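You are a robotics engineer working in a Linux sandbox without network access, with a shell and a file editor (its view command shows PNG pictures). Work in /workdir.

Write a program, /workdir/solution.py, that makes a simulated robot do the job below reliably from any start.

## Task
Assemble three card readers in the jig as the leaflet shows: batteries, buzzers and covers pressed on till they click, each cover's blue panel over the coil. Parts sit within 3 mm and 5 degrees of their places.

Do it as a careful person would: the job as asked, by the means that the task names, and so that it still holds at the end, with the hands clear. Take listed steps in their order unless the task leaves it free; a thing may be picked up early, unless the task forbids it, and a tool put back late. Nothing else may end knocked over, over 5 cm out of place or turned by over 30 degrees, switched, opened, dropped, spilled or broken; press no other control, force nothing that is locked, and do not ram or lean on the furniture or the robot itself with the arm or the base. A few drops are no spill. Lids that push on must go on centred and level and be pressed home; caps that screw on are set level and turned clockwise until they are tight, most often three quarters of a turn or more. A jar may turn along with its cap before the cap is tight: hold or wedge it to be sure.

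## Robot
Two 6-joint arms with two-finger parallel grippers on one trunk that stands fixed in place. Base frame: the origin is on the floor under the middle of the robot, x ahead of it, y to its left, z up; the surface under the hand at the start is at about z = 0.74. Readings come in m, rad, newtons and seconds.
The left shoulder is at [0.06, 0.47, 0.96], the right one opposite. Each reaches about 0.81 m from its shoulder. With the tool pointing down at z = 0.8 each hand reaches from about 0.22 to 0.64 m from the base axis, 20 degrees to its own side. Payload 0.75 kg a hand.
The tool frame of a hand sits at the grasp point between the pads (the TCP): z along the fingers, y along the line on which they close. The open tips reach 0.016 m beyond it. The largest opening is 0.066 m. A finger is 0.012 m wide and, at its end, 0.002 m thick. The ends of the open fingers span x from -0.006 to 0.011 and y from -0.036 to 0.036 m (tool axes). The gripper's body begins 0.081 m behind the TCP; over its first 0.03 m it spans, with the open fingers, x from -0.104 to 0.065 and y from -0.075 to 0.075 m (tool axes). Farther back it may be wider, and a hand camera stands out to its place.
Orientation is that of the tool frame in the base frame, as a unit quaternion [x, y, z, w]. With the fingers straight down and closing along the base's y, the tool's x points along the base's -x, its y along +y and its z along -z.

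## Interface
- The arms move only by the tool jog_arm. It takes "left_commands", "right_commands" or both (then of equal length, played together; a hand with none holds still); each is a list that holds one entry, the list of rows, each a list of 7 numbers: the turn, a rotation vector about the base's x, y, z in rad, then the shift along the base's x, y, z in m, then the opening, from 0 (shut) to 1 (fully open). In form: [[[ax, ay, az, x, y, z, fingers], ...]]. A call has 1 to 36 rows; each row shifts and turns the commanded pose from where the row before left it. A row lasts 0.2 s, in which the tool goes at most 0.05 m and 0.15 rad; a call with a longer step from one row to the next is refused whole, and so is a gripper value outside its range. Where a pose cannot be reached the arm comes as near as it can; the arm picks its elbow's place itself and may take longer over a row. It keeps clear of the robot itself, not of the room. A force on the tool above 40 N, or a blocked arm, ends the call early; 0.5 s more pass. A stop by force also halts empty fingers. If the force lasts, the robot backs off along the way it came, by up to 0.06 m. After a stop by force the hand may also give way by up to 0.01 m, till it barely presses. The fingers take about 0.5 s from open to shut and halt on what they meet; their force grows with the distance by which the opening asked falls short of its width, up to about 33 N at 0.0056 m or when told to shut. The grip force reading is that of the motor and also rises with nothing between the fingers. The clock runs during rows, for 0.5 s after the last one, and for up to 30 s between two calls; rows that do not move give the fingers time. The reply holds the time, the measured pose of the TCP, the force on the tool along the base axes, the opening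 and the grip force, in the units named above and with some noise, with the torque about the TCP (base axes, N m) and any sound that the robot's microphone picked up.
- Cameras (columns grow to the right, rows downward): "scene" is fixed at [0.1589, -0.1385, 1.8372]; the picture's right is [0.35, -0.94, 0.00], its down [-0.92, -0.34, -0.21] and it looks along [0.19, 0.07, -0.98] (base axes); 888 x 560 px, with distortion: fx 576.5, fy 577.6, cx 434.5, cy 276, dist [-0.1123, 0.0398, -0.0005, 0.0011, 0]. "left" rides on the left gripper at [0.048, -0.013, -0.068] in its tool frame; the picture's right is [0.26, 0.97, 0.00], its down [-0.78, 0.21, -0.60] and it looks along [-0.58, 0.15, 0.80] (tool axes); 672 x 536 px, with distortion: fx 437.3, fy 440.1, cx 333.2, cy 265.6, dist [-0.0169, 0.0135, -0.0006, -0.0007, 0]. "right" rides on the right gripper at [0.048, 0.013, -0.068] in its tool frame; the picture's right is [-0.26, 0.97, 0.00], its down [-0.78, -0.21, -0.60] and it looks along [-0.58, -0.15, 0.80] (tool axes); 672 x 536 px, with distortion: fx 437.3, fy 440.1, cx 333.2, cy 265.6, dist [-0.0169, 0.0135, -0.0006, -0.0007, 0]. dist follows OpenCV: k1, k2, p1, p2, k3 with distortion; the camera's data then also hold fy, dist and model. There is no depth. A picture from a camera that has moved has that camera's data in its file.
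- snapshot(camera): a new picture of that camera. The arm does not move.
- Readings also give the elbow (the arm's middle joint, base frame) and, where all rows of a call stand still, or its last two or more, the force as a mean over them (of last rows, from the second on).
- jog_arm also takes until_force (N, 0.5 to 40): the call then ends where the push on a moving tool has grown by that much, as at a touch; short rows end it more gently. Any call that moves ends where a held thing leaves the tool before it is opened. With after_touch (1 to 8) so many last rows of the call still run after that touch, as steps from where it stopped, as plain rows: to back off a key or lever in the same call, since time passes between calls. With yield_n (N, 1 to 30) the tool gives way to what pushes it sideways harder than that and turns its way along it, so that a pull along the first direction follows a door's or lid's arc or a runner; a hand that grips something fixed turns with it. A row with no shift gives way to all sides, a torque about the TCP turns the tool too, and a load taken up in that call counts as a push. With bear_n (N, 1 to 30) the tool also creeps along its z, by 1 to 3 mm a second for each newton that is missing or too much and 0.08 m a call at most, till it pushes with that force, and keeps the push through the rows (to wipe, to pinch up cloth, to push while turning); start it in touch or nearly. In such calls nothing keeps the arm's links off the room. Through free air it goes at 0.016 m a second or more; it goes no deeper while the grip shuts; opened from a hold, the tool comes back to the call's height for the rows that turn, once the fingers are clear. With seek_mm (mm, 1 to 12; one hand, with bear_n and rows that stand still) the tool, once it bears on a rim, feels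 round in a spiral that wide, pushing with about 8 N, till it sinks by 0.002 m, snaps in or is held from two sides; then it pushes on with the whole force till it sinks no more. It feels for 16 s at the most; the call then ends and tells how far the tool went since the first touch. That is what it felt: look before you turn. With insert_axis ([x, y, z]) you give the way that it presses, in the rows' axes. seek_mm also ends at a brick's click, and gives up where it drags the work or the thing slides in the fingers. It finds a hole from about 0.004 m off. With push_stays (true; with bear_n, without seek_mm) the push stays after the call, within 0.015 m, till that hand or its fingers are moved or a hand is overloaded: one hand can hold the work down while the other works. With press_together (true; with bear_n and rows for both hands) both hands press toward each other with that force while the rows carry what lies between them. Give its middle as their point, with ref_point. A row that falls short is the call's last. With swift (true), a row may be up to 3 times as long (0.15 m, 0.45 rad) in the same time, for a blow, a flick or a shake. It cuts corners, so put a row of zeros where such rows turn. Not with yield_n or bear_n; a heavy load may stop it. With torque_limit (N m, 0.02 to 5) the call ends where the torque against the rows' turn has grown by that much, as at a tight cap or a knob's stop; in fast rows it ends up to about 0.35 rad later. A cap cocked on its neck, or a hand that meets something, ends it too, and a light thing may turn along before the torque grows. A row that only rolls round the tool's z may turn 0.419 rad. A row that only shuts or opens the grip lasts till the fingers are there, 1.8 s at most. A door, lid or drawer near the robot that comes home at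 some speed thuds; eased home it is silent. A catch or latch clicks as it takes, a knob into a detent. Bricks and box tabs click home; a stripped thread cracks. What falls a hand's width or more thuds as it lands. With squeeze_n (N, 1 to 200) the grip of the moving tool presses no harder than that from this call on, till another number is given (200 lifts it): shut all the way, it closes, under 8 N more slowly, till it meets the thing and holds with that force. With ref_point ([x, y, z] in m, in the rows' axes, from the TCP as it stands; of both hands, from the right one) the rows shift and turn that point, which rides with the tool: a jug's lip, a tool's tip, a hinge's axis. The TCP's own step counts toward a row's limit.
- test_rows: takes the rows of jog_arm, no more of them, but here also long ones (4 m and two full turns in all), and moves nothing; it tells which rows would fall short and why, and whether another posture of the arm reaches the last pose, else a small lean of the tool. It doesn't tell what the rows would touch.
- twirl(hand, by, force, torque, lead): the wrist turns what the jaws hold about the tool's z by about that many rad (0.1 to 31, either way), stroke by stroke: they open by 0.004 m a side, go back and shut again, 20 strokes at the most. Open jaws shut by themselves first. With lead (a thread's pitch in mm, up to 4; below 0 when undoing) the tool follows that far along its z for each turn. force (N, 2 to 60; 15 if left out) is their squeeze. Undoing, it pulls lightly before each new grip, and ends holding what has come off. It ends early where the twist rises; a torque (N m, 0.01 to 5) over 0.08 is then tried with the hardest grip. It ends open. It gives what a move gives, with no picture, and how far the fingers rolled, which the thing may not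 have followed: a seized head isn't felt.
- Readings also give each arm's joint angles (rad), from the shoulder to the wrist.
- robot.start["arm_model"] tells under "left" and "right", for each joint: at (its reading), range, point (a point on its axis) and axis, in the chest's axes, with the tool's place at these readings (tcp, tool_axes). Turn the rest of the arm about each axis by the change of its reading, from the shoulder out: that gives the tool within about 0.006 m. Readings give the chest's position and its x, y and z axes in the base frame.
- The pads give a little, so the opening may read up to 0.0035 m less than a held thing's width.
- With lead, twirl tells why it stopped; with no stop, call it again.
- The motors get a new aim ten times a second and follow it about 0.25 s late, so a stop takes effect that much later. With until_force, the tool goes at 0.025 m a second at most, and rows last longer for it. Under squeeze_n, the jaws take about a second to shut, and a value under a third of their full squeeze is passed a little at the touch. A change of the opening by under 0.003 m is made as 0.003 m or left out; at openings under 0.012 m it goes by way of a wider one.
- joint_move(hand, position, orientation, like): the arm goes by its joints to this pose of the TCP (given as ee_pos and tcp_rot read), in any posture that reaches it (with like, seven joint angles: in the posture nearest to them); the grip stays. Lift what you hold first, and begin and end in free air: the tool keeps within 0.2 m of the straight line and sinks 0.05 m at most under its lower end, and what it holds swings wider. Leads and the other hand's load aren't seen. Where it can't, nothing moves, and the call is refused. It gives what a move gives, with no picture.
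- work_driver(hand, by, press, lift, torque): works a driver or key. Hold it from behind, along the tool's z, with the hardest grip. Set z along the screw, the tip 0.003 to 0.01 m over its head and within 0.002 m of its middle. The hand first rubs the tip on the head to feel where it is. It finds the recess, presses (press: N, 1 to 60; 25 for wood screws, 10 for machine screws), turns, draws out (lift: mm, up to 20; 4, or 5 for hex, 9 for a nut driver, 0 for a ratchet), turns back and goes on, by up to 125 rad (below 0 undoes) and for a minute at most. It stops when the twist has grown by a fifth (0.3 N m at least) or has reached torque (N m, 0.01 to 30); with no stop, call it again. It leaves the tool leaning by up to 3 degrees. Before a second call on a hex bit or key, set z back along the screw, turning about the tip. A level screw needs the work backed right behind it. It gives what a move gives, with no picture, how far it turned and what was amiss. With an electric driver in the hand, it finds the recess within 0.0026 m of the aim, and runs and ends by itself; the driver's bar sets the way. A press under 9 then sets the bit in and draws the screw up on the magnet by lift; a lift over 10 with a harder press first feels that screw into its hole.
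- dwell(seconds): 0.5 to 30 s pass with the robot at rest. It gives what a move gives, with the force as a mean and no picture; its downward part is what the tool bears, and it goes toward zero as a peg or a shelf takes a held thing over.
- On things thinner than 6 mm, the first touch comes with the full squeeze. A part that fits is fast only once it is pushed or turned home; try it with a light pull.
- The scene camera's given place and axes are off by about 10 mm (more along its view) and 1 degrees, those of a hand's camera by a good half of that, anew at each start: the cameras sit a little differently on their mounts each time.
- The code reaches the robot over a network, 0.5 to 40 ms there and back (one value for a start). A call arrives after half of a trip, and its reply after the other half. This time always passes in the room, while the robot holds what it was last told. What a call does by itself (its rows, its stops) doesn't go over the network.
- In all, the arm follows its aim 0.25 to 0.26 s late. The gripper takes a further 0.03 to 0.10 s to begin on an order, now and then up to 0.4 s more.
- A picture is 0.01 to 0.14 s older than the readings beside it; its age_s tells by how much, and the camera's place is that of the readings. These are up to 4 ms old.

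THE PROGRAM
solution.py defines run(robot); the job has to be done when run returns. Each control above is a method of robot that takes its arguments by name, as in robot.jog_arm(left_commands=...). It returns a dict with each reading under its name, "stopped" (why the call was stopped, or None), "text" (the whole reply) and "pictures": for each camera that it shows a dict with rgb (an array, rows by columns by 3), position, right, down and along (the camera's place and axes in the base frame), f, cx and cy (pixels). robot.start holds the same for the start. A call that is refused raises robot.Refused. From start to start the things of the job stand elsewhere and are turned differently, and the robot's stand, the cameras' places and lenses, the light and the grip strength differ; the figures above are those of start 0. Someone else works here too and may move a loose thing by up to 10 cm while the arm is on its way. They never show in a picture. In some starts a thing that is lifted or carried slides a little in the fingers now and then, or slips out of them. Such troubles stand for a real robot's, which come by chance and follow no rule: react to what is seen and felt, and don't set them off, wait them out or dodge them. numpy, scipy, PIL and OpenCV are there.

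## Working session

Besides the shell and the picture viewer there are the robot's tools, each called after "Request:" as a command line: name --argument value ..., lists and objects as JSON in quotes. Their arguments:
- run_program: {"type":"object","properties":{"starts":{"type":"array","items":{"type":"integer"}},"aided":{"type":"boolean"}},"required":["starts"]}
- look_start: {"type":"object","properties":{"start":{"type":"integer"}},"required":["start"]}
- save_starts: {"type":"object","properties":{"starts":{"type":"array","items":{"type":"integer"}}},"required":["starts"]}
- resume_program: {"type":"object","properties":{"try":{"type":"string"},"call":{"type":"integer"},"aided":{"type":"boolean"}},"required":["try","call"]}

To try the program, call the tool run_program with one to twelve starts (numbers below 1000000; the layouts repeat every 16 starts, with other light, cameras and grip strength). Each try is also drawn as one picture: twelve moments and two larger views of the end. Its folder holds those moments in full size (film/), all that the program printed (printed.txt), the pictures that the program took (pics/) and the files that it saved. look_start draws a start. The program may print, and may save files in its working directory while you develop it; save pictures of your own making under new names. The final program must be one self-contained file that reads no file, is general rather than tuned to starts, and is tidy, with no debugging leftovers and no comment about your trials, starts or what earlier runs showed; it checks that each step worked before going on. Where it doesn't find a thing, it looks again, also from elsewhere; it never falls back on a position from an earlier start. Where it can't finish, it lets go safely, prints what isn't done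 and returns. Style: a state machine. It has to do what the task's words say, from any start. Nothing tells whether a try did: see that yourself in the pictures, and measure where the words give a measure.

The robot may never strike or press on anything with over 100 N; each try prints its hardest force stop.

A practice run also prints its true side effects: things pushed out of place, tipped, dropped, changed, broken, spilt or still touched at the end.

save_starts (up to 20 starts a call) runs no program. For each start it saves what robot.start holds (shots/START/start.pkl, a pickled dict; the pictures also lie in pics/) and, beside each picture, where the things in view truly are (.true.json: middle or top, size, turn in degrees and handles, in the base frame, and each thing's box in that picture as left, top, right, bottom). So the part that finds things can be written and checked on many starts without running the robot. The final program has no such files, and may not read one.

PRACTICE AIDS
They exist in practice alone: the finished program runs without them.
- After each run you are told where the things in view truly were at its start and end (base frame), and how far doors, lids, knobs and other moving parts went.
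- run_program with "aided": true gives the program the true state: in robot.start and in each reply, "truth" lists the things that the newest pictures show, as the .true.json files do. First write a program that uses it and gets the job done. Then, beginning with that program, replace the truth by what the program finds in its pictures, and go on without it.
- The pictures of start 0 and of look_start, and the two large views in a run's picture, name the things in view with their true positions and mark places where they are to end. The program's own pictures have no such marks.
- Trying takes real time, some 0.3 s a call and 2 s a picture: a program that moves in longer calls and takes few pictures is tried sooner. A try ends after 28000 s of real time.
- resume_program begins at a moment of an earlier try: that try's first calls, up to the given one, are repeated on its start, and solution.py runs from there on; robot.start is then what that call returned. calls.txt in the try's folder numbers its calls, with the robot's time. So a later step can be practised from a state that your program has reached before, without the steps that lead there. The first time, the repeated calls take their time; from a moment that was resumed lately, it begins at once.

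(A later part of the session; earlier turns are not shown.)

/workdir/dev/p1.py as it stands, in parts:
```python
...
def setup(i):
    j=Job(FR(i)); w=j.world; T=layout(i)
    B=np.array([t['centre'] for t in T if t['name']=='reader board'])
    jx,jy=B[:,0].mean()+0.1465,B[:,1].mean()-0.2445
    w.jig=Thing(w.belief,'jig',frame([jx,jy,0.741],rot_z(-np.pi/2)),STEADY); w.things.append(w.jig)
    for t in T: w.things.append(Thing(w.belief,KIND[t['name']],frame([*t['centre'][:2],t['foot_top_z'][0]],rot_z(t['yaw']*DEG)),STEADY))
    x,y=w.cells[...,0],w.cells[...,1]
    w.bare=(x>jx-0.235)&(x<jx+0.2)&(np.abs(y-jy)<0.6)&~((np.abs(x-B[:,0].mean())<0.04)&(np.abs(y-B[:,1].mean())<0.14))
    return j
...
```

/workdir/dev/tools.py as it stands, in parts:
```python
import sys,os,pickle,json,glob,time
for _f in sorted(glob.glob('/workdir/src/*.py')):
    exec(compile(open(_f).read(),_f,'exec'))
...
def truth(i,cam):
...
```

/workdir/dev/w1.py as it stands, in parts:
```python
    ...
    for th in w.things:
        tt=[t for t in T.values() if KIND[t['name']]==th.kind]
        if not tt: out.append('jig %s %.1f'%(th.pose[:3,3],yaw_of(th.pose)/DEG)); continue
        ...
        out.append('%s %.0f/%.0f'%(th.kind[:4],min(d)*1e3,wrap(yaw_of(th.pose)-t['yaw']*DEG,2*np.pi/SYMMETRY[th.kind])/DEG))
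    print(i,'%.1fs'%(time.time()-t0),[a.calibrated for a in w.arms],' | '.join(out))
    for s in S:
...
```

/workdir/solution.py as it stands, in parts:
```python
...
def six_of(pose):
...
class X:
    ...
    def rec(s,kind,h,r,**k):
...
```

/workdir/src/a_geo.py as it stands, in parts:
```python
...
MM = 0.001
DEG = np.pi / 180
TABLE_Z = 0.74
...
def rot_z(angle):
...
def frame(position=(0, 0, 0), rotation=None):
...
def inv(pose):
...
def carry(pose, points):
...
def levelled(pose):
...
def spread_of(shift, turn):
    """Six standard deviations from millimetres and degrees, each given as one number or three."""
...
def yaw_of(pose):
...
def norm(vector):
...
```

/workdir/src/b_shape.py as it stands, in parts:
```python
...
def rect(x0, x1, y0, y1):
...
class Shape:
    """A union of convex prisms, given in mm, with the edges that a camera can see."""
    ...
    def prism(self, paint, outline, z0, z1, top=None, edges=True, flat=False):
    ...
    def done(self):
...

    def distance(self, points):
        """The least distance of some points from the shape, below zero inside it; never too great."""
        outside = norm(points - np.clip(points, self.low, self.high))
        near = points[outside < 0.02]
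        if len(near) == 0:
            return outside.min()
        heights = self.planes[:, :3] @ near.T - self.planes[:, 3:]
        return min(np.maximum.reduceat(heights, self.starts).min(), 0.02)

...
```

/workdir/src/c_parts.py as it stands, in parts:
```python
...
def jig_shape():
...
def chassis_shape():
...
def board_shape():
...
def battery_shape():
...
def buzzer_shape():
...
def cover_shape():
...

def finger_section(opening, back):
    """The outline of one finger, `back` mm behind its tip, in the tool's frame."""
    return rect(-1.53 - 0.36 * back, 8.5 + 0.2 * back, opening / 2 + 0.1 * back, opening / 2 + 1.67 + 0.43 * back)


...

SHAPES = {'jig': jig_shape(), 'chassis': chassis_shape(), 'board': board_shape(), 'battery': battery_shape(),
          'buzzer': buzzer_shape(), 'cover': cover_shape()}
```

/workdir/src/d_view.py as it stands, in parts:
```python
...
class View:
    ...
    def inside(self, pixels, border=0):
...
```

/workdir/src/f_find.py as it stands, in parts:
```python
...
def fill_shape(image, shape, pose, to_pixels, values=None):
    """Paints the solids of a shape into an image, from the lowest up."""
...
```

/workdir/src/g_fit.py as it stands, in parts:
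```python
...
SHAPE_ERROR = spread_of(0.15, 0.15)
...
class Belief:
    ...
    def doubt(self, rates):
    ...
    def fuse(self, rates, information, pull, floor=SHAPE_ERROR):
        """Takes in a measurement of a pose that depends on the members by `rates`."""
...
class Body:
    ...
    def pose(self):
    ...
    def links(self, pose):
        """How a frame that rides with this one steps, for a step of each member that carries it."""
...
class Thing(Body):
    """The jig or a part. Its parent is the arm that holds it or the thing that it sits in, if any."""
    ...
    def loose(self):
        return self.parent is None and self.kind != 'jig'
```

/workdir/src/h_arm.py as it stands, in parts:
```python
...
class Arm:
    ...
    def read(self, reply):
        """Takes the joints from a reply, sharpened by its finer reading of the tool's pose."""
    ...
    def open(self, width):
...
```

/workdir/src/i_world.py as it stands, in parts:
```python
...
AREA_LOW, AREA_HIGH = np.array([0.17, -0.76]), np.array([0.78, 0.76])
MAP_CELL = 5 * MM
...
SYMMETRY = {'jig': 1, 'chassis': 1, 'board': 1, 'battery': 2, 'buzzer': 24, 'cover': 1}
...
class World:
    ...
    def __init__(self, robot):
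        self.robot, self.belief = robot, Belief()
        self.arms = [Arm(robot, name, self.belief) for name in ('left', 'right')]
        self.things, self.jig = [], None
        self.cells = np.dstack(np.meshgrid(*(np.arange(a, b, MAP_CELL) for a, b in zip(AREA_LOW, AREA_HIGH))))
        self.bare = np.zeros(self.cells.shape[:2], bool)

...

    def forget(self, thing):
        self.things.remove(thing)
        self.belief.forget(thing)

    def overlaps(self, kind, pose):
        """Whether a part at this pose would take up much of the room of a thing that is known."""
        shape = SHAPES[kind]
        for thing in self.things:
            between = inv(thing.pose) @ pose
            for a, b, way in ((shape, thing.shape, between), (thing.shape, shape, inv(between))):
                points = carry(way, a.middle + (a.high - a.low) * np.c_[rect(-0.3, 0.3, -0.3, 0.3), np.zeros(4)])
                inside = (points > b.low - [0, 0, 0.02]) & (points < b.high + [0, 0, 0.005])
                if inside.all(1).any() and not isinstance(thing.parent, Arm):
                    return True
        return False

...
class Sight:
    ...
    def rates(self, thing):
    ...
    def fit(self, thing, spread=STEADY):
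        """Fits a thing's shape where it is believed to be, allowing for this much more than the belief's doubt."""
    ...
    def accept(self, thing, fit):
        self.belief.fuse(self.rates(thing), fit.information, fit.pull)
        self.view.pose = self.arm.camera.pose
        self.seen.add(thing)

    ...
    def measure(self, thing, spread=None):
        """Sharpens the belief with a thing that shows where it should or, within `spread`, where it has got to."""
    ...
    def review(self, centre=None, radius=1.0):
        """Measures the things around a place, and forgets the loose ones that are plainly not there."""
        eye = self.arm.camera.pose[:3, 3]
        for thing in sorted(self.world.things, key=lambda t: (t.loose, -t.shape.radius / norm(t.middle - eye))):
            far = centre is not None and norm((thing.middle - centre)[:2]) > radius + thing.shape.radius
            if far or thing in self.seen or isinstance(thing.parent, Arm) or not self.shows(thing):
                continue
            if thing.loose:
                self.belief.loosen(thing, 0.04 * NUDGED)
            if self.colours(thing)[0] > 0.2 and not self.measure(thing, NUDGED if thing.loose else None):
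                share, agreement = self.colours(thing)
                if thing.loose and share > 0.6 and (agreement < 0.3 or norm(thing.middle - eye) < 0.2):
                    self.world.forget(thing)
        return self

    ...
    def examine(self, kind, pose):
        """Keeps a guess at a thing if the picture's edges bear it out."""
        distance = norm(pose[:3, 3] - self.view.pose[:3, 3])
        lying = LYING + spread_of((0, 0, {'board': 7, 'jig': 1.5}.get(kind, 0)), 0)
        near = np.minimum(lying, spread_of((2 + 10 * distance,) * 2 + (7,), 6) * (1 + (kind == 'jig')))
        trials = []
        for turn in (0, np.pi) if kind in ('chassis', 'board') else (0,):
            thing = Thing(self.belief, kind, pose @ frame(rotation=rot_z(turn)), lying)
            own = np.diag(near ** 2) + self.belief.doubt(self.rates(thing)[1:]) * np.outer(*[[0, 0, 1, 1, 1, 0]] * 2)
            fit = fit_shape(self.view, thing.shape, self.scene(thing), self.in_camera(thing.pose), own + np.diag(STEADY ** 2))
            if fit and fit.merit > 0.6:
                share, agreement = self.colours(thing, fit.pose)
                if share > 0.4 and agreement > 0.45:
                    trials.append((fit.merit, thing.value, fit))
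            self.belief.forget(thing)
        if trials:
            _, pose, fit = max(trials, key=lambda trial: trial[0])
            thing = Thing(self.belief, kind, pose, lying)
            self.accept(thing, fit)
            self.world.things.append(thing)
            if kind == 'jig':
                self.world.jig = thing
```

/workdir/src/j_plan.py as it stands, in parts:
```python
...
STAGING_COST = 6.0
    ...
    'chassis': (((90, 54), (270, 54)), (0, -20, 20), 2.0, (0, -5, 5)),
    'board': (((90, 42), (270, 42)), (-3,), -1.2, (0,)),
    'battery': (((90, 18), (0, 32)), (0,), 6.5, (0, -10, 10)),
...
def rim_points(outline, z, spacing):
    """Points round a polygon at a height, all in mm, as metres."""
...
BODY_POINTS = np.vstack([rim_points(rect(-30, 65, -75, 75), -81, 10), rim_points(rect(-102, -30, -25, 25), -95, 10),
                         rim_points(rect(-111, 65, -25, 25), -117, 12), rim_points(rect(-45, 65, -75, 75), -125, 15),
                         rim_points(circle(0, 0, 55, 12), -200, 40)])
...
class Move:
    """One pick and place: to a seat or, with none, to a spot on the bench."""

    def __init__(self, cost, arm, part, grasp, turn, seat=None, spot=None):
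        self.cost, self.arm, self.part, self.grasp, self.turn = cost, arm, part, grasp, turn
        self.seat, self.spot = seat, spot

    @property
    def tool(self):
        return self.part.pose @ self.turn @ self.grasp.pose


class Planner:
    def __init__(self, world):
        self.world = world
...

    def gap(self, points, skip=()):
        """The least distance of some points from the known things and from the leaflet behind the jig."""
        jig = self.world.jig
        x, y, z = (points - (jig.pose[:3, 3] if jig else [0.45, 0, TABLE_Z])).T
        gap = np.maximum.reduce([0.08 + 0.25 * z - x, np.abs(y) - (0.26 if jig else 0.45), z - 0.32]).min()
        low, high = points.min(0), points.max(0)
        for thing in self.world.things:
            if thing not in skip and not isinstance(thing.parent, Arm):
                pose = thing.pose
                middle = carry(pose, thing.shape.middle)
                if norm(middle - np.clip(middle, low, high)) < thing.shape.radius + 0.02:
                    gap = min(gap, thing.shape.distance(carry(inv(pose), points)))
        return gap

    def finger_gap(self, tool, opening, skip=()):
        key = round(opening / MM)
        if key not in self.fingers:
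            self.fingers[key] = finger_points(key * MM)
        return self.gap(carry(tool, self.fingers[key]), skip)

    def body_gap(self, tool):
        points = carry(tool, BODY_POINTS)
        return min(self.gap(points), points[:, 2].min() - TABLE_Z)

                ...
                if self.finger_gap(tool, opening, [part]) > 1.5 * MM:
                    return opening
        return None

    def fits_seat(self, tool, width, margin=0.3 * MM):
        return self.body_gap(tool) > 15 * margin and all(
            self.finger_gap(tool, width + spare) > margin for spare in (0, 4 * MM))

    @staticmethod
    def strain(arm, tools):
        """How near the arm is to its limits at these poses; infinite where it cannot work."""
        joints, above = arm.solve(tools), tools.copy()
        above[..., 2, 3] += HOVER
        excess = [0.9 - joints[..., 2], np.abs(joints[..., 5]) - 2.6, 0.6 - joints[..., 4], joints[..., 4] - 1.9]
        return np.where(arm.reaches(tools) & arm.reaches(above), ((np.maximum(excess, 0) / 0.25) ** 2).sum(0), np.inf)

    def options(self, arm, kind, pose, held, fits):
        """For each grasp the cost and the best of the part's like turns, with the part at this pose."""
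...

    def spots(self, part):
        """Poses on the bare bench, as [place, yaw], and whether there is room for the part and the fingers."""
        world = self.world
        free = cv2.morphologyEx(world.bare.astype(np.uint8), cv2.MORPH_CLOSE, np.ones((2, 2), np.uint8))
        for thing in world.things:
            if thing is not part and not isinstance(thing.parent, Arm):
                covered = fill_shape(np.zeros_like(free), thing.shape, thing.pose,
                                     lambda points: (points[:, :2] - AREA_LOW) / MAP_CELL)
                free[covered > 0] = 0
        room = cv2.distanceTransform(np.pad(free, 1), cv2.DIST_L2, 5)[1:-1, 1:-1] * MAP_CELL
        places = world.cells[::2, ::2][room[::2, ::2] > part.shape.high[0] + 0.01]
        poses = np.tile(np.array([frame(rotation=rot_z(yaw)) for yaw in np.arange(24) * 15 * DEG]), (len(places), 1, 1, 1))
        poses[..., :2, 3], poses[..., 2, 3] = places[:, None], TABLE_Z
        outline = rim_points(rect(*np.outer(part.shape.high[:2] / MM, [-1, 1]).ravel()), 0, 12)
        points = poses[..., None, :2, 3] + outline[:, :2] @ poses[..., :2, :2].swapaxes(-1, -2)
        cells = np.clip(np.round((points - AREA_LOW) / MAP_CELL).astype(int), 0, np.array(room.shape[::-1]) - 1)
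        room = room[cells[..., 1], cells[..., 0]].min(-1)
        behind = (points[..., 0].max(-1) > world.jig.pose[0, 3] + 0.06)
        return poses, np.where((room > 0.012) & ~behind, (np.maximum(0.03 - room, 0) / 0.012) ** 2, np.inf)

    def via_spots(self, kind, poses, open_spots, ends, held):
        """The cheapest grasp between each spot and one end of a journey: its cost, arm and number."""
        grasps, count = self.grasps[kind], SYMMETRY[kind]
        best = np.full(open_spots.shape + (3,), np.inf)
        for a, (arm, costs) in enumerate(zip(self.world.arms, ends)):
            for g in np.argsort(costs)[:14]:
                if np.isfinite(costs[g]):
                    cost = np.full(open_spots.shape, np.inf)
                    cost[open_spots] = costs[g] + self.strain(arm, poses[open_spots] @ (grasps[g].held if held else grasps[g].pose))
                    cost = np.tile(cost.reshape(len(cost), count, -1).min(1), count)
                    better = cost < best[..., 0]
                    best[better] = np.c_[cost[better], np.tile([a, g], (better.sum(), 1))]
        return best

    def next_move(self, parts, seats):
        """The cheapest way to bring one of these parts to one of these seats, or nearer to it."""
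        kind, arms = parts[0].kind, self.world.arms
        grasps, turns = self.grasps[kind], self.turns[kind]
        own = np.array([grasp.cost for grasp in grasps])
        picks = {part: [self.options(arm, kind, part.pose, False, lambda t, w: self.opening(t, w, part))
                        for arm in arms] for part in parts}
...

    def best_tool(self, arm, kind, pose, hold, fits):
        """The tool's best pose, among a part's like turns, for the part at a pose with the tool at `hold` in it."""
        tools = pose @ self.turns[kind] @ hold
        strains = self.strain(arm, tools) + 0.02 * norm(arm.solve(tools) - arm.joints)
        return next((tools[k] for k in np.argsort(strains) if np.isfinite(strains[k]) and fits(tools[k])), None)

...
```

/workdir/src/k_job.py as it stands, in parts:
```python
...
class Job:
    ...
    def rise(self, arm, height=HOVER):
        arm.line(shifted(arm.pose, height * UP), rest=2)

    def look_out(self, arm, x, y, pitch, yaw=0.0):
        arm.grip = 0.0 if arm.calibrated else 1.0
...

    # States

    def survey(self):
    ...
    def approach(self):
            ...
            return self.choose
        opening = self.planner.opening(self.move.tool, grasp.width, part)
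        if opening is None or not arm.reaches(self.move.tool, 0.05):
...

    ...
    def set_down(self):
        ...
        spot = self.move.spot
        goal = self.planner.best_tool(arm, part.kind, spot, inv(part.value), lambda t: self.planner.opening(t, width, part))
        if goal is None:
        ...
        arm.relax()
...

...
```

View /workdir/v/a.png

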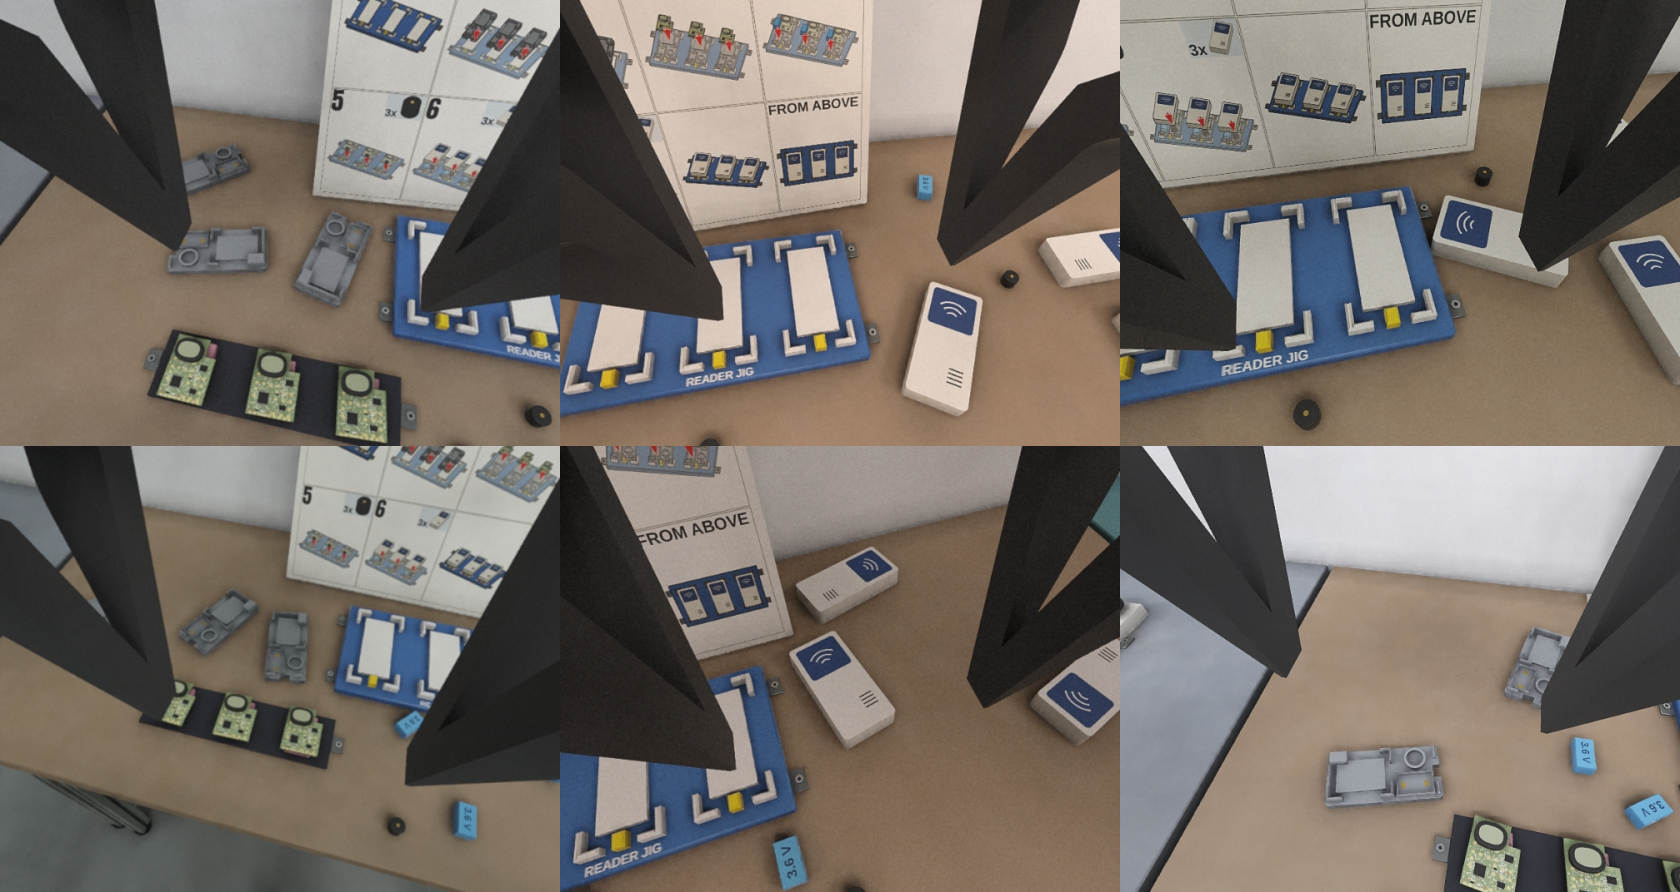

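```bash
cd /workdir; python3 - <<'E'
import re
def sub(f,a,b):
    s=open(f).read(); assert a in s,(f,a); open(f,'w').write(s.replace(a,b,1))
sub('src/c_parts.py','def finger_section','''def leaflet_shape():
    return Shape().prism('white', rect(-210, 210, -60, -55), 0.5, 295, rect(-210, 210, 19, 24)).done()


def finger_section''')
sub('src/c_parts.py',"""SHAPES = {'jig': jig_shape(), 'chassis': chassis_shape(), 'board': board_shape(), 'battery': battery_shape(),
          'buzzer': buzzer_shape(), 'cover': cover_shape()}""","""SHAPES = {'jig': jig_shape(), 'leaflet': leaflet_shape(), 'chassis': chassis_shape(), 'board': board_shape(),
          'battery': battery_shape(), 'buzzer': buzzer_shape(), 'cover': cover_shape()}""")
sub('src/b_shape.py','''    def distance(self, points):
        """The least distance of some points from the shape, below zero inside it; never too great."""
        outside = norm(points - np.clip(points, self.low, self.high))
        near = points[outside < 0.02]''','''    def distance(self, points, enough=0.02):
        """The least distance of some points from the shape, below zero inside it; never too great."""
        outside = norm(points - np.clip(points, self.low, self.high))
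        near = points[outside < enough]''')
sub('src/b_shape.py','.min(), 0.02)','.min(), enough)')
sub('src/g_fit.py',"self.kind != 'jig'","self.kind not in ('jig', 'leaflet')")
sub('src/i_world.py',"self.things, self.jig = [], None","self.things, self.jig, self.leaflet = [], None, None")
sub('src/i_world.py',"""            if kind == 'jig':
                self.world.jig = thing
""","""            if kind == 'jig':
                self.world.add_jig(thing)
                self.measure(self.world.leaflet)
""")
sub('src/i_world.py',"""    def forget(self, thing):""","""    def add_jig(self, jig):
        \"\"\"The leaflet stands somewhere behind the jig.\"\"\"
        behind = levelled(jig.pose) @ frame([0, 0.165, TABLE_Z - jig.pose[2, 3]])
        self.jig, self.leaflet = jig, Thing(self.belief, 'leaflet', behind, spread_of((35, 14, 0.5), (0.7, 0.2, 3)))
        self.things.append(self.leaflet)

    def forget(self, thing):""")
sub('src/i_world.py',"""        for thing in self.things:
            between""","""        for thing in self.things:
            if isinstance(thing.parent, Arm) or thing is self.leaflet:
                continue
            between""")
sub('src/i_world.py',"if inside.all(1).any() and not isinstance(thing.parent, Arm):","if inside.all(1).any():")
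s=open('dev/w1.py').read()
s=s.replace("        tt=[t for t in T","""        if th.kind=='leaflet':
            t=[t for t in truth(i,'scene') if t['name']=='leaflet'][0]; out=['LEAF %s %.1f %s sd %s'%((th.pose[:2,3]-t['centre'][:2])*1e3,yaw_of(th.pose)/DEG-t['yaw'],[th in s.seen for s in S],np.sqrt(np.diag(w.belief.doubt(th.links(th.pose))))[:2]*1e3)]+out; continue
        tt=[t for t in T""").replace("' | '.join(out))","' | '.join(out)[:110])")
open('dev/w1.py','w').write(s)
E
python3 dev/w1.py 0 1 2 3 4 5 6 7 8 9 10 11 12 13 14 15
```

```text
0 3.8s [True, True] LEAF [5.989 4.514] 1.1 [True, True] sd [3.626 3.049] | jig [ 0.511 -0.038  0.742] -88.8 | chas 1/1 | chas 4/1 
1 3.7s [True, True] LEAF [-0.212  3.512] -0.2 [True, True] sd [3.782 2.715] | jig [0.506 0.063 0.741] -90.0 | chas 4/-0 | chas 3/0
2 4.2s [True, True] LEAF [ 17.811 -23.937] -2.6 [False, True] sd [10.29   8.094] | chas 5/0 | chas 5/0 | chas 5/-0 | boar 6/0 | bo
3 4.7s [True, True] LEAF [ 3.902 -6.522] -0.5 [True, True] sd [3.949 2.594] | jig [0.511 0.006 0.741] -90.7 | chas 9/-1 | chas 7/-
4 4.6s [True, True] LEAF [-2.469 23.633] 0.3 [False, True] sd [4.973 3.753] | chas 10/1 | chas 14/1 | chas 11/1 | boar 8/1 | boar 
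5 3.5s [True, True] LEAF [-1.332 -8.367] -0.6 [False, True] sd [10.571  6.646] | chas 13/-2 | boar 7/-2 | boar 5/-2 | batt 9/-2 | 
6 3.8s [True, True] LEAF [6.188 1.15 ] 0.3 [True, False] sd [2.828 3.062] | jig [ 0.46  -0.089  0.741] -89.7 | chas 1/-0 | chas 1/
7 4.4s [True, True] LEAF [ 10.595 -56.603] -5.8 [False, False] sd [35. 14.] | chas 11/3 | chas 12/4 | chas 20/3 | boar 4/4 | boar 
8 3.9s [True, True] LEAF [-6.617  7.877] 1.2 [False, True] sd [9.449 8.029] | chas 4/-1 | chas 7/-1 | chas 3/-1 | jig [0.448 0.067
9 3.9s [True, True] LEAF [ 4.882 -0.861] -0.5 [False, True] sd [4.981 3.908] | chas 3/-0 | boar 3/-0 | boar 2/-0 | boar 2/-1 | jig
10 3.9s [True, True] LEAF [ -2.624 -10.27 ] 2.8 [False, True] sd [34.998  7.976] | chas 3/0 | chas 2/1 | chas 5/0 | jig [0.454 0.01
11 4.2s [True, True] LEAF [-10.77  -14.191] -2.5 [False, True] sd [12.051  6.064] | chas 11/0 | chas 15/1 | boar 12/1 | boar 13/1 |
12 3.7s [True, True] LEAF [9.461 4.92 ] 0.2 [True, True] sd [4.012 2.929] | jig [ 0.467 -0.085  0.739] -89.4 | chas 5/1 | chas 6/0 
13 4.1s [True, True] LEAF [-1.509 -5.953] -0.2 [True, False] sd [3.161 3.067] | jig [ 0.507 -0.046  0.741] -90.5 | chas 6/-1 | chas
14 3.6s [True, True] LEAF [6.312 2.332] 0.5 [True, False] sd [4.154 3.562] | jig [ 0.561 -0.091  0.741] -89.3 | chas 2/1 | chas 2/1
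15 4.9s [True, True] LEAF [-2.672 16.38 ] 4.0 [False, True] sd [10.88   6.647] | chas 16/1 | jig [ 0.501 -0.032  0.742] -86.3 | cov
```

```bash
cd /workdir; cat > /tmp/sub.py <<'E'
def sub(f,a,b):
    f='/workdir/'+f; s=open(f).read(); assert a in s,(f,a); open(f,'w').write(s.replace(a,b,1))
def between(f,a,b,new):
    """replace from the start of a up to the start of b"""
    f='/workdir/'+f; s=open(f).read(); i=s.index(a); j=s.index(b,i+1) if b else len(s); open(f,'w').write(s[:i]+new+s[j:])
E
cp /tmp/sub.py dev/sub.py; python3 - <<'E'
exec(open('/workdir/dev/sub.py').read())
sub('src/i_world.py',"        self.belief.fuse(self.rates(thing), fit.information, fit.pull)\n","        floor = SHAPE_ERROR * (15 if thing.kind == 'leaflet' else 1)\n        self.belief.fuse(self.rates(thing), fit.information, fit.pull, floor)\n")
sub('src/i_world.py',"""            far = centre is not None and norm((thing.middle - centre)[:2]) > radius + thing.shape.radius
""","""            far = centre is not None and norm((thing.middle - centre)[:2]) > radius + min(thing.shape.radius, 0.06)
""")
sub('src/g_fit.py',"""    @property
    def loose(self):""","""    @property
    def doubt(self):
        slot = self.belief.slot(self)[:2]
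        return np.sqrt(self.belief.covariance[slot, slot].max())

    @property
    def loose(self):""")
between('src/j_plan.py','    def gap(','    def finger_gap','''    def gap(self, points, skip=()):
        """The least distance of some points from the known things, up to 2 cm."""
        gap, low, high = 0.02, points.min(0), points.max(0)
        for thing in self.world.things:
            if thing not in skip and not isinstance(thing.parent, Arm):
                pose = thing.pose
                middle = carry(pose, thing.shape.middle)
                margin = 0.006 + min(thing.doubt, 0.03) if thing.kind == 'leaflet' else 0
                if norm(middle - np.clip(middle, low, high)) < thing.shape.radius + 0.02 + margin:
                    gap = min(gap, thing.shape.distance(carry(inv(pose), points), 0.02 + margin) - margin)
        return gap

''')
between('src/j_plan.py','    def body_gap(','    @staticmethod','''    def body_gap(self, tool, skip=()):
        points = carry(tool, BODY_POINTS)
        return min(self.gap(points, skip), points[:, 2].min() - TABLE_Z)

    def opening(self, tool, width, skip):
        """The widest useful opening at which the hand fits round a part on the bench, or None."""
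        if self.body_gap(tool, skip) > 6 * MM:
            for spare in (12, 8, 5):
                opening = min(width + spare * MM, WIDEST)
                if self.finger_gap(tool, opening, skip) > 1.5 * MM:
                    return opening
        return None

    def fits_seat(self, tool, width, margin=0.4 * MM):
        return self.body_gap(tool) > 10 * margin and all(
            self.finger_gap(tool, width + spare) > margin for spare in (0, 4 * MM))

''')
between('src/j_plan.py','    def spots(','    def best_tool','''    def spots(self, part):
        """Poses for a part on the bench as [place, yaw], how cramped each is, and where each small part is in the way."""
        world = self.world
        free = world.bare.astype(np.uint8)
        movable = [thing for thing in world.things if thing.loose and thing.kind in ('battery', 'buzzer')] + [part]
        for thing in sorted(world.things, key=lambda thing: thing not in movable):
            covered = fill_shape(np.zeros_like(free), thing.shape, thing.pose,
                                 lambda points: (points[:, :2] - AREA_LOW) / MAP_CELL)
            if thing not in movable:
                free[covered > 0] = 0
            elif thing.pose[2, 3] < TABLE_Z + 2 * MM:
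                free[cv2.dilate(covered, np.ones((5, 5), np.uint8)) > 0] = 1
        room = cv2.distanceTransform(np.pad(free, 1), cv2.DIST_L2, 5)[1:-1, 1:-1] * MAP_CELL
        half = part.shape.high[:2]
        places = world.cells[::2, ::2][room[::2, ::2] > half[0] + 0.01]
        poses = np.array([frame([0, 0, TABLE_Z], rot_z(yaw)) for yaw in np.arange(24) * 15 * DEG])
        poses = np.repeat(poses[None], len(places), 0)
        poses[..., :2, 3] = places[:, None]
        outline = rim_points(rect(*np.outer(half / MM, [-1, 1]).ravel()), 0, 12)
        points = poses[..., None, :2, 3] + outline[:, :2] @ poses[..., :2, :2].swapaxes(-1, -2)
        cells = np.clip(np.round((points - AREA_LOW) / MAP_CELL).astype(int), 0, np.array(room.shape[::-1]) - 1)
        room, blocked = room[cells[..., 1], cells[..., 0]].min(-1), {}
        for thing in movable:
            if thing is not part:
                local = ((thing.middle[:2] - poses[..., :2, 3])[..., None, :] @ poses[..., :2, :2])[..., 0, :]
                gap = norm(np.maximum(np.abs(local) - half, 0)) - norm(thing.shape.high[:2])
                blocked[thing] = gap < 0.008
                room = np.where(blocked[thing], room, np.minimum(room, gap + 0.006))
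        return poses, np.where(room > 0.011, (np.maximum(0.028 - room, 0) / 0.012) ** 2, np.inf), blocked

    def via_spots(self, kind, poses, usable, ends):
        """The cheapest grasp between each spot and one end of a journey: its cost, arm and number."""
        grasps, count = self.grasps[kind], SYMMETRY[kind]
        best = np.full(usable.shape + (3,), np.inf)
        for a, (arm, costs) in enumerate(zip(self.world.arms, ends)):
            near = usable & (norm(poses[..., :3, 3] - arm.kinematics.shoulder) < 0.8)
            leans = {}
            for g in np.argsort(costs)[:np.isfinite(costs).sum()]:
                leans.setdefault(tuple(np.round(grasps[g].held[:3, :3].ravel(), 3)), g)
            for g in leans.values():
                cost = np.full(usable.shape, np.inf)
                cost[near] = costs[g] + self.strain(arm, poses[near] @ grasps[g].held)
                cost = np.tile(cost.reshape(len(cost), count, -1).min(1), count)
                better = cost < best[..., 0]
                best[better] = np.c_[cost[better], np.tile([a, g], (better.sum(), 1))]
        return best

    def picks(self, part):
        return [self.options(arm, part.kind, part.pose, False, lambda tool, width: self.opening(tool, width, [part]))
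                for arm in self.world.arms]

    def next_move(self, parts, seats):
        """The cheapest way to bring one of these parts to one of these seats, or nearer to it."""
        kind, arms = parts[0].kind, self.world.arms
        grasps, turns = self.grasps[kind], self.turns[kind]
        own = np.array([grasp.cost for grasp in grasps])
        picks = {part: self.picks(part) for part in parts}
        drops = {seat: [self.options(arm, kind, seat.pose, True, self.fits_seat)[0] + own + seat.failures
                        for arm in arms] for seat in seats}
        moves = []
        for part in parts:
            for seat in seats:
                for arm, (costs, best), drop in zip(arms, picks[part], drops[seat]):
                    g = np.argmin(costs + drop)
                    moves.append(Move(costs[g] + drop[g] + 2 * part.failures, arm, part, grasps[g], turns[best[g]], seat))
        if min(move.cost for move in moves) > STAGING_COST:
            for part in parts:
                moves += self.to_bench(part, picks[part], np.min(list(drops.values()), 0))
        if min(move.cost for move in moves) == np.inf:
            for part in parts:
                moves += self.to_bench(part, picks[part], liking=self.liking_for_the_middle)
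        move = min(moves, key=lambda move: move.cost)
        return move if np.isfinite(move.cost) else None

    def liking_for_the_middle(self, part, places):
        distances = norm(places - [0.33, 0])
        return np.where(distances < norm(part.middle[:2] - [0.33, 0]) - 0.05, 10 * distances, np.inf)

    def to_bench(self, part, picks, drops=None, liking=None):
        """A move to a spot from which one of `drops` follows, or to one that is liked; a list of one move or none.

        If a small part lies on the best spot, the move is the one that puts that part aside."""
        kind, arms, grasps = part.kind, self.world.arms, self.grasps[part.kind]
        poses, total, blocked = self.spots(part)
        total += sum(blocked.values()) * (1e3 if liking else STAGING_COST) + STAGING_COST + 2 * part.failures
        if liking:
            total += liking(part, poses[..., :2, 3])
        if not (total < 1e3).any():
            return []
        own = np.array([grasp.cost for grasp in grasps])
        legs = [self.via_spots(kind, poses, total < 1e3, [costs + 0.6 * own for costs, _ in picks])]
        if drops is not None:
            legs.append(self.via_spots(kind, poses, np.isfinite(legs[0][..., 0]), drops))
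        total += sum(leg[..., 0] for leg in legs)
        for index in zip(*np.unravel_index(np.argsort(total, axis=None)[:600], total.shape)):
            if total[index] > 1e3:
                break
            spot, blockers = poses[index], [thing for thing, mask in blocked.items() if mask[index]]
            hands = [leg[index][1:].astype(int) for leg in legs]
            if any(self.best_tool(arms[a], kind, spot, grasps[g].held,
                                  lambda tool: self.opening(tool, grasps[g].width, [part] + blockers)) is None
                   for a, g in hands):
                continue
            if not blockers:
                a, g = hands[0]
                return [Move(total[index], arms[a], part, grasps[g], self.turns[kind][picks[a][1][g]], spot=spot)]
            moves = self.to_bench(blockers[0], self.picks(blockers[0]), liking=lambda thing, places: np.where(
                norm(places - spot[:2, 3]) > 0.13, 8 * norm(places - thing.middle[:2]), np.inf))
            for move in moves:
                move.cost = total[index]
            return moves
        return []

''')
sub('src/j_plan.py',"'board': (((90, 42), (270, 42)), (-3,), -1.2, (0,)),","'board': (((90, 42), (270, 42)), (-3, -7, 2), -1.2, (0,)),")
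sub('src/k_job.py',"self.planner.opening(self.move.tool, grasp.width, part)","self.planner.opening(self.move.tool, grasp.width, [part])")
sub('src/k_job.py',"self.planner.opening(t, width, part)","self.planner.opening(t, width, [part])")
sub('dev/p1.py',"    x,y=w.cells","""    t=[t for t in truth(i,'scene') if t['name']=='leaflet'][0]; w.things.append(Thing(w.belief,'leaflet',frame([*t['centre'][:2],0.74],rot_z(t['yaw']*DEG)),spread_of(3,1)))
    x,y=w.cells""")
sub('dev/p1.py',"B[:,1].mean()-0.2445","B[:,1].mean()-0.242")
sub('dev/p1.py',"B[:,0].mean()+0.1465","B[:,0].mean()+0.148")
E
python3 dev/p1.py 0 1 2 3 4 5 6 7 > /tmp/o1 2>&1 & cd /workdir; python3 dev/p1.py 8 9 10 11 12 13 14 15 > /tmp/o2 2>&1; wait; cat /tmp/o1 /tmp/o2 | sed -E 's/ (ch|bo|ba|bu|co)[012][LR]:-?[0-9]+\/[01]\.[0-9]//g'
```

```text
0 jig [ 0.511 -0.042] 17s [ch L -30 0.39,-0.10] [ch L 25 0.39,-0.10] [bo L 0 0.32,-0.01] [bo L 0 0.32,0.00] [co R 0 0.37,-0.03]
1 jig [0.512 0.058] 15s ch2L:-40/3.6 [bo L -5 0.35,-0.03] [co R 0 0.35,0.00] [co R 0 0.36,-0.04]
2 jig [0.511 0.06 ] 16s [ch L 15 0.39,-0.04] [bo L -5 0.35,0.00] [co R 0 0.33,-0.02] [co R 0 0.33,-0.06]
3 jig [0.509 0.007] 13s ch1L:20/3.8 [ch L -10 0.32,-0.05] [bo L 0 0.32,-0.03] [co R -10 0.33,-0.02]
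4 jig [ 0.561 -0.042] 14s [ch L 15 0.40,-0.05] [ch L -30 0.41,-0.08] [bo L 5 0.39,-0.01] [bo L 5 0.39,-0.01] ba1R:30/2.1 [co R 0 0.40,-0.09]
5 jig [ 0.511 -0.091] 14s [ch L -5 0.35,-0.03] [bo L -5 0.34,-0.05]
6 jig [ 0.461 -0.092] 20s [ch L 5 0.30,-0.03] [ch L -15 0.30,-0.03] [bo L 0 0.27,-0.04]
7 jig [ 0.51  -0.141] 27s [ch L -10 0.44,0.07] [ch L 0 0.47,0.09] [ch L -10 0.46,0.08] [bo L -5 0.46,0.05] [bo L -5 0.46,0.05]
8 jig [0.46  0.059] 12s ch2L:-40/2.6 co1R:-40/3.1 [co R 0 0.28,-0.03]
9 jig [ 0.51  -0.042] 17s [ch L -25 0.35,-0.09] [ch L -25 0.35,-0.09] [bo L -15 0.32,-0.09] [bo L -15 0.33,-0.08] [co R 0 0.37,-0.03]
10 jig [0.461 0.007] 15s [ch L 15 0.29,-0.10] [bo L -5 0.29,-0.07] [co R 0 0.30,-0.04]
11 jig [ 0.561 -0.141] 17s ch0R:50/8.1 [ch L 45 0.40,-0.14] [ch L 45 0.40,-0.14] [bo L -25 0.41,-0.09] [bo L -30 0.42,-0.09] [ba L 20 0.38,-0.08]
12 jig [ 0.461 -0.092] 17s [ch L 15 0.27,-0.10] [ch L 15 0.27,-0.10] [bo L 5 0.28,-0.07]
13 jig [ 0.511 -0.042] 21s [ch L -10 0.33,-0.07] [ch L 10 0.33,-0.07] [bo L 0 0.33,-0.03] [bo L 0 0.33,-0.03] [co R -5 0.34,-0.03]
14 jig [ 0.562 -0.092] 17s ch0L:45/5.9 [ch L 25 0.41,-0.08] [ch L 20 0.41,-0.08] [bo L -15 0.40,-0.05] [bo L -20 0.39,-0.05] FAIL no way to bring a board to its place [ 0.39 -0.05] ba0L:-35/2.0 FAIL no way to bring a cover to its place [ 0.713 -0.346]
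15 jig [ 0.51  -0.042] 29s [bu R 0 0.40,-0.21] [ch L -15 0.32,-0.09] [ch L 15 0.32,-0.09] [bo L -10 0.33,-0.06] [bo L -10 0.34,-0.06] [co R 0 0.33,-0.08]
```

```bash
cd /workdir; cat > dev/rec.py <<'E'


# ======== dev recorder (not part of the final file)
import pickle, io, time, traceback, builtins
_G=globals()
np.set_printoptions(precision=1,suppress=True,linewidth=220,floatmode='fixed')
def mmdeg(e): return np.asarray(e)*([1e3]*3+[1/DEG]*3)
class _P(pickle.Pickler):
    def persistent_id(s,o):
        if isinstance(o,type) and _G.get(o.__name__) is o and o.__name__ not in ('Rotation',): return ('cls',o.__name__)
        if isinstance(o,Shape):
            for k,v in SHAPES.items():
                if v is o: return ('shape',k)
        if isinstance(o,Rec): return ('robot',0)
        if isinstance(o,Planner): return ('planner',0)
        if isinstance(o,np.ndarray) and o.ndim==3 and o.shape[2]==2 and o.size>20000: return ('cells',0)
def _dump(o):
    b=io.BytesIO(); _P(b).dump(o); return b.getvalue()
class Rec:
    def __init__(s,r): s._r=r; s.start=r.start; s._log=[]; s._n=0; s._t=0; s._job=None; s._truth=None; s._state=''
    def __getattr__(s,name):
        f=getattr(s._r,name)
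        if name=='Refused' or not callable(f): return f
        def call(**k):
            dump=_dump(s._job) if name=='snapshot' else None
            rep=f(**k); s._n+=1; s._t=rep.get('t',s._t); s._truth=rep.get('truth',s._truth)
            r={a:b for a,b in rep.items() if a not in('pictures','arm_model')}
            r['pictures']={c:{a:b for a,b in p.items() if a!='rgb'} for c,p in (rep.get('pictures') or {}).items()}
            s._log.append(dict(n=s._n,kind=name,args=k,reply=r,dump=dump,state=s._state))
            odd=[l for l in rep['text'].splitlines() if not l.startswith(('t:','left_','right_','chest','truth')) and name!='snapshot']
            if odd or rep.get('stopped'): print('    #%d'%s._n,rep.get('stopped'),odd)
            return rep
        return call
_R=[None]
def _wrap(cls,name,after=None,before=None):
    f=getattr(cls,name)
    def g(self,*a,**k):
        c=before(self,*a,**k) if before else None
        r=f(self,*a,**k)
        if after: after(self,r,c,*a,**k)
        return r
    g.__name__=name; setattr(cls,name,g)
def _nm(t): return '%s(%.0f,%.0f)'%(t.kind[:4],*(t.pose[:2,3]*1e3))
def _st(name):
    def b(self):
        R=_R[0]; R._state=name; m=self.move; x=''
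        if name=='approach': x='%s %s pitch %.0f -> %s cost %.1f'%(m.arm.name,_nm(m.part),np.degrees(np.arcsin(-m.grasp.held[2,0])),('nest %d'%m.seat.nest) if m.seat else 'spot %s'%(m.spot[:2,3]*1e3),m.cost)
        if name!='choose': print('[#%d %.0fs cpu%.0f] %s %s'%(R._n,R._t,time.process_time(),name.upper(),x),flush=True)
    _wrap(Job,name,before=b)
for _n in STATES_DEV:
    if hasattr(Job,_n): _st(_n)
_wrap(Arm,'settle',before=lambda s,*a,**k:_R[0]._n,after=lambda s,r,c,*a,**k:print('    settle %d'%(_R[0]._n-c),mmdeg(r)))
_wrap(Arm,'open',after=lambda s,r,c,w:print('    open %.1f -> %.1f'%(w*1e3,s.width*1e3)))
def _acc(s,r,c,t,fit):
    s.__dict__.setdefault('_notes',[]).append('%s q%.2f s%.0f'%(t.kind[:4],fit.quality,fit.surprise))
    if isinstance(t.parent,Arm): print('    held #%d q%.2f n%d s%.0f'%(_R[0]._n,fit.quality,fit.count,fit.surprise),mmdeg(six_of(inv(c)@t.value)))
_wrap(Sight,'accept',before=lambda s,t,f:t.value.copy(),after=_acc)
_wrap(Sight,'measure',after=lambda s,r,c,t,*a,**k:None if r else print('    unseen #%d'%_R[0]._n,_nm(t)))
_wrap(Sight,'review',after=lambda s,r,c,*a,**k:print('    look #%d %s:'%(_R[0]._n,s.arm.name[0]),', '.join(s.__dict__.get('_notes',[]))))
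_wrap(Sight,'examine',before=lambda s,*a:len(s.world.things),after=lambda s,r,c,*a:print('    new',_nm(s.world.things[c]),s._notes[-1]) if len(s.world.things)>c else None)
_wrap(World,'forget',before=lambda s,t:print('    forget',_nm(t)))
def run(robot):
    R=_R[0]=Rec(robot)
    try:
        R._job=Job(R); R._job.run()
    except BaseException:
        print(traceback.format_exc())
    print('END t=%.0f calls=%d cpu=%.0f'%(R._t,R._n,time.process_time()))
    pickle.dump(dict(log=R._log,start={k:v for k,v in robot.start.items()},end=_dump(R._job)),open('log.pkl','wb'))
E
cat > build.py <<'E'
import glob,sys,re
src=''.join(open(f).read() for f in sorted(glob.glob('/workdir/src/*.py')))
if 'final' not in sys.argv:
    job=src[src.index('    # States'):]
    names=[n for n in re.findall(r'    def (\w+)\(self\):',job)]
    src+='\nSTATES_DEV=%r\n'%names+open('/workdir/dev/rec.py').read()
    for a in sys.argv[1:]: src+='\n'+open(a).read()
open('/workdir/solution.py','w').write(src)
compile(src,'s','exec'); print('built',len(src.splitlines()),'lines')
E
python3 build.py
```

```text
built 1799 lines
```

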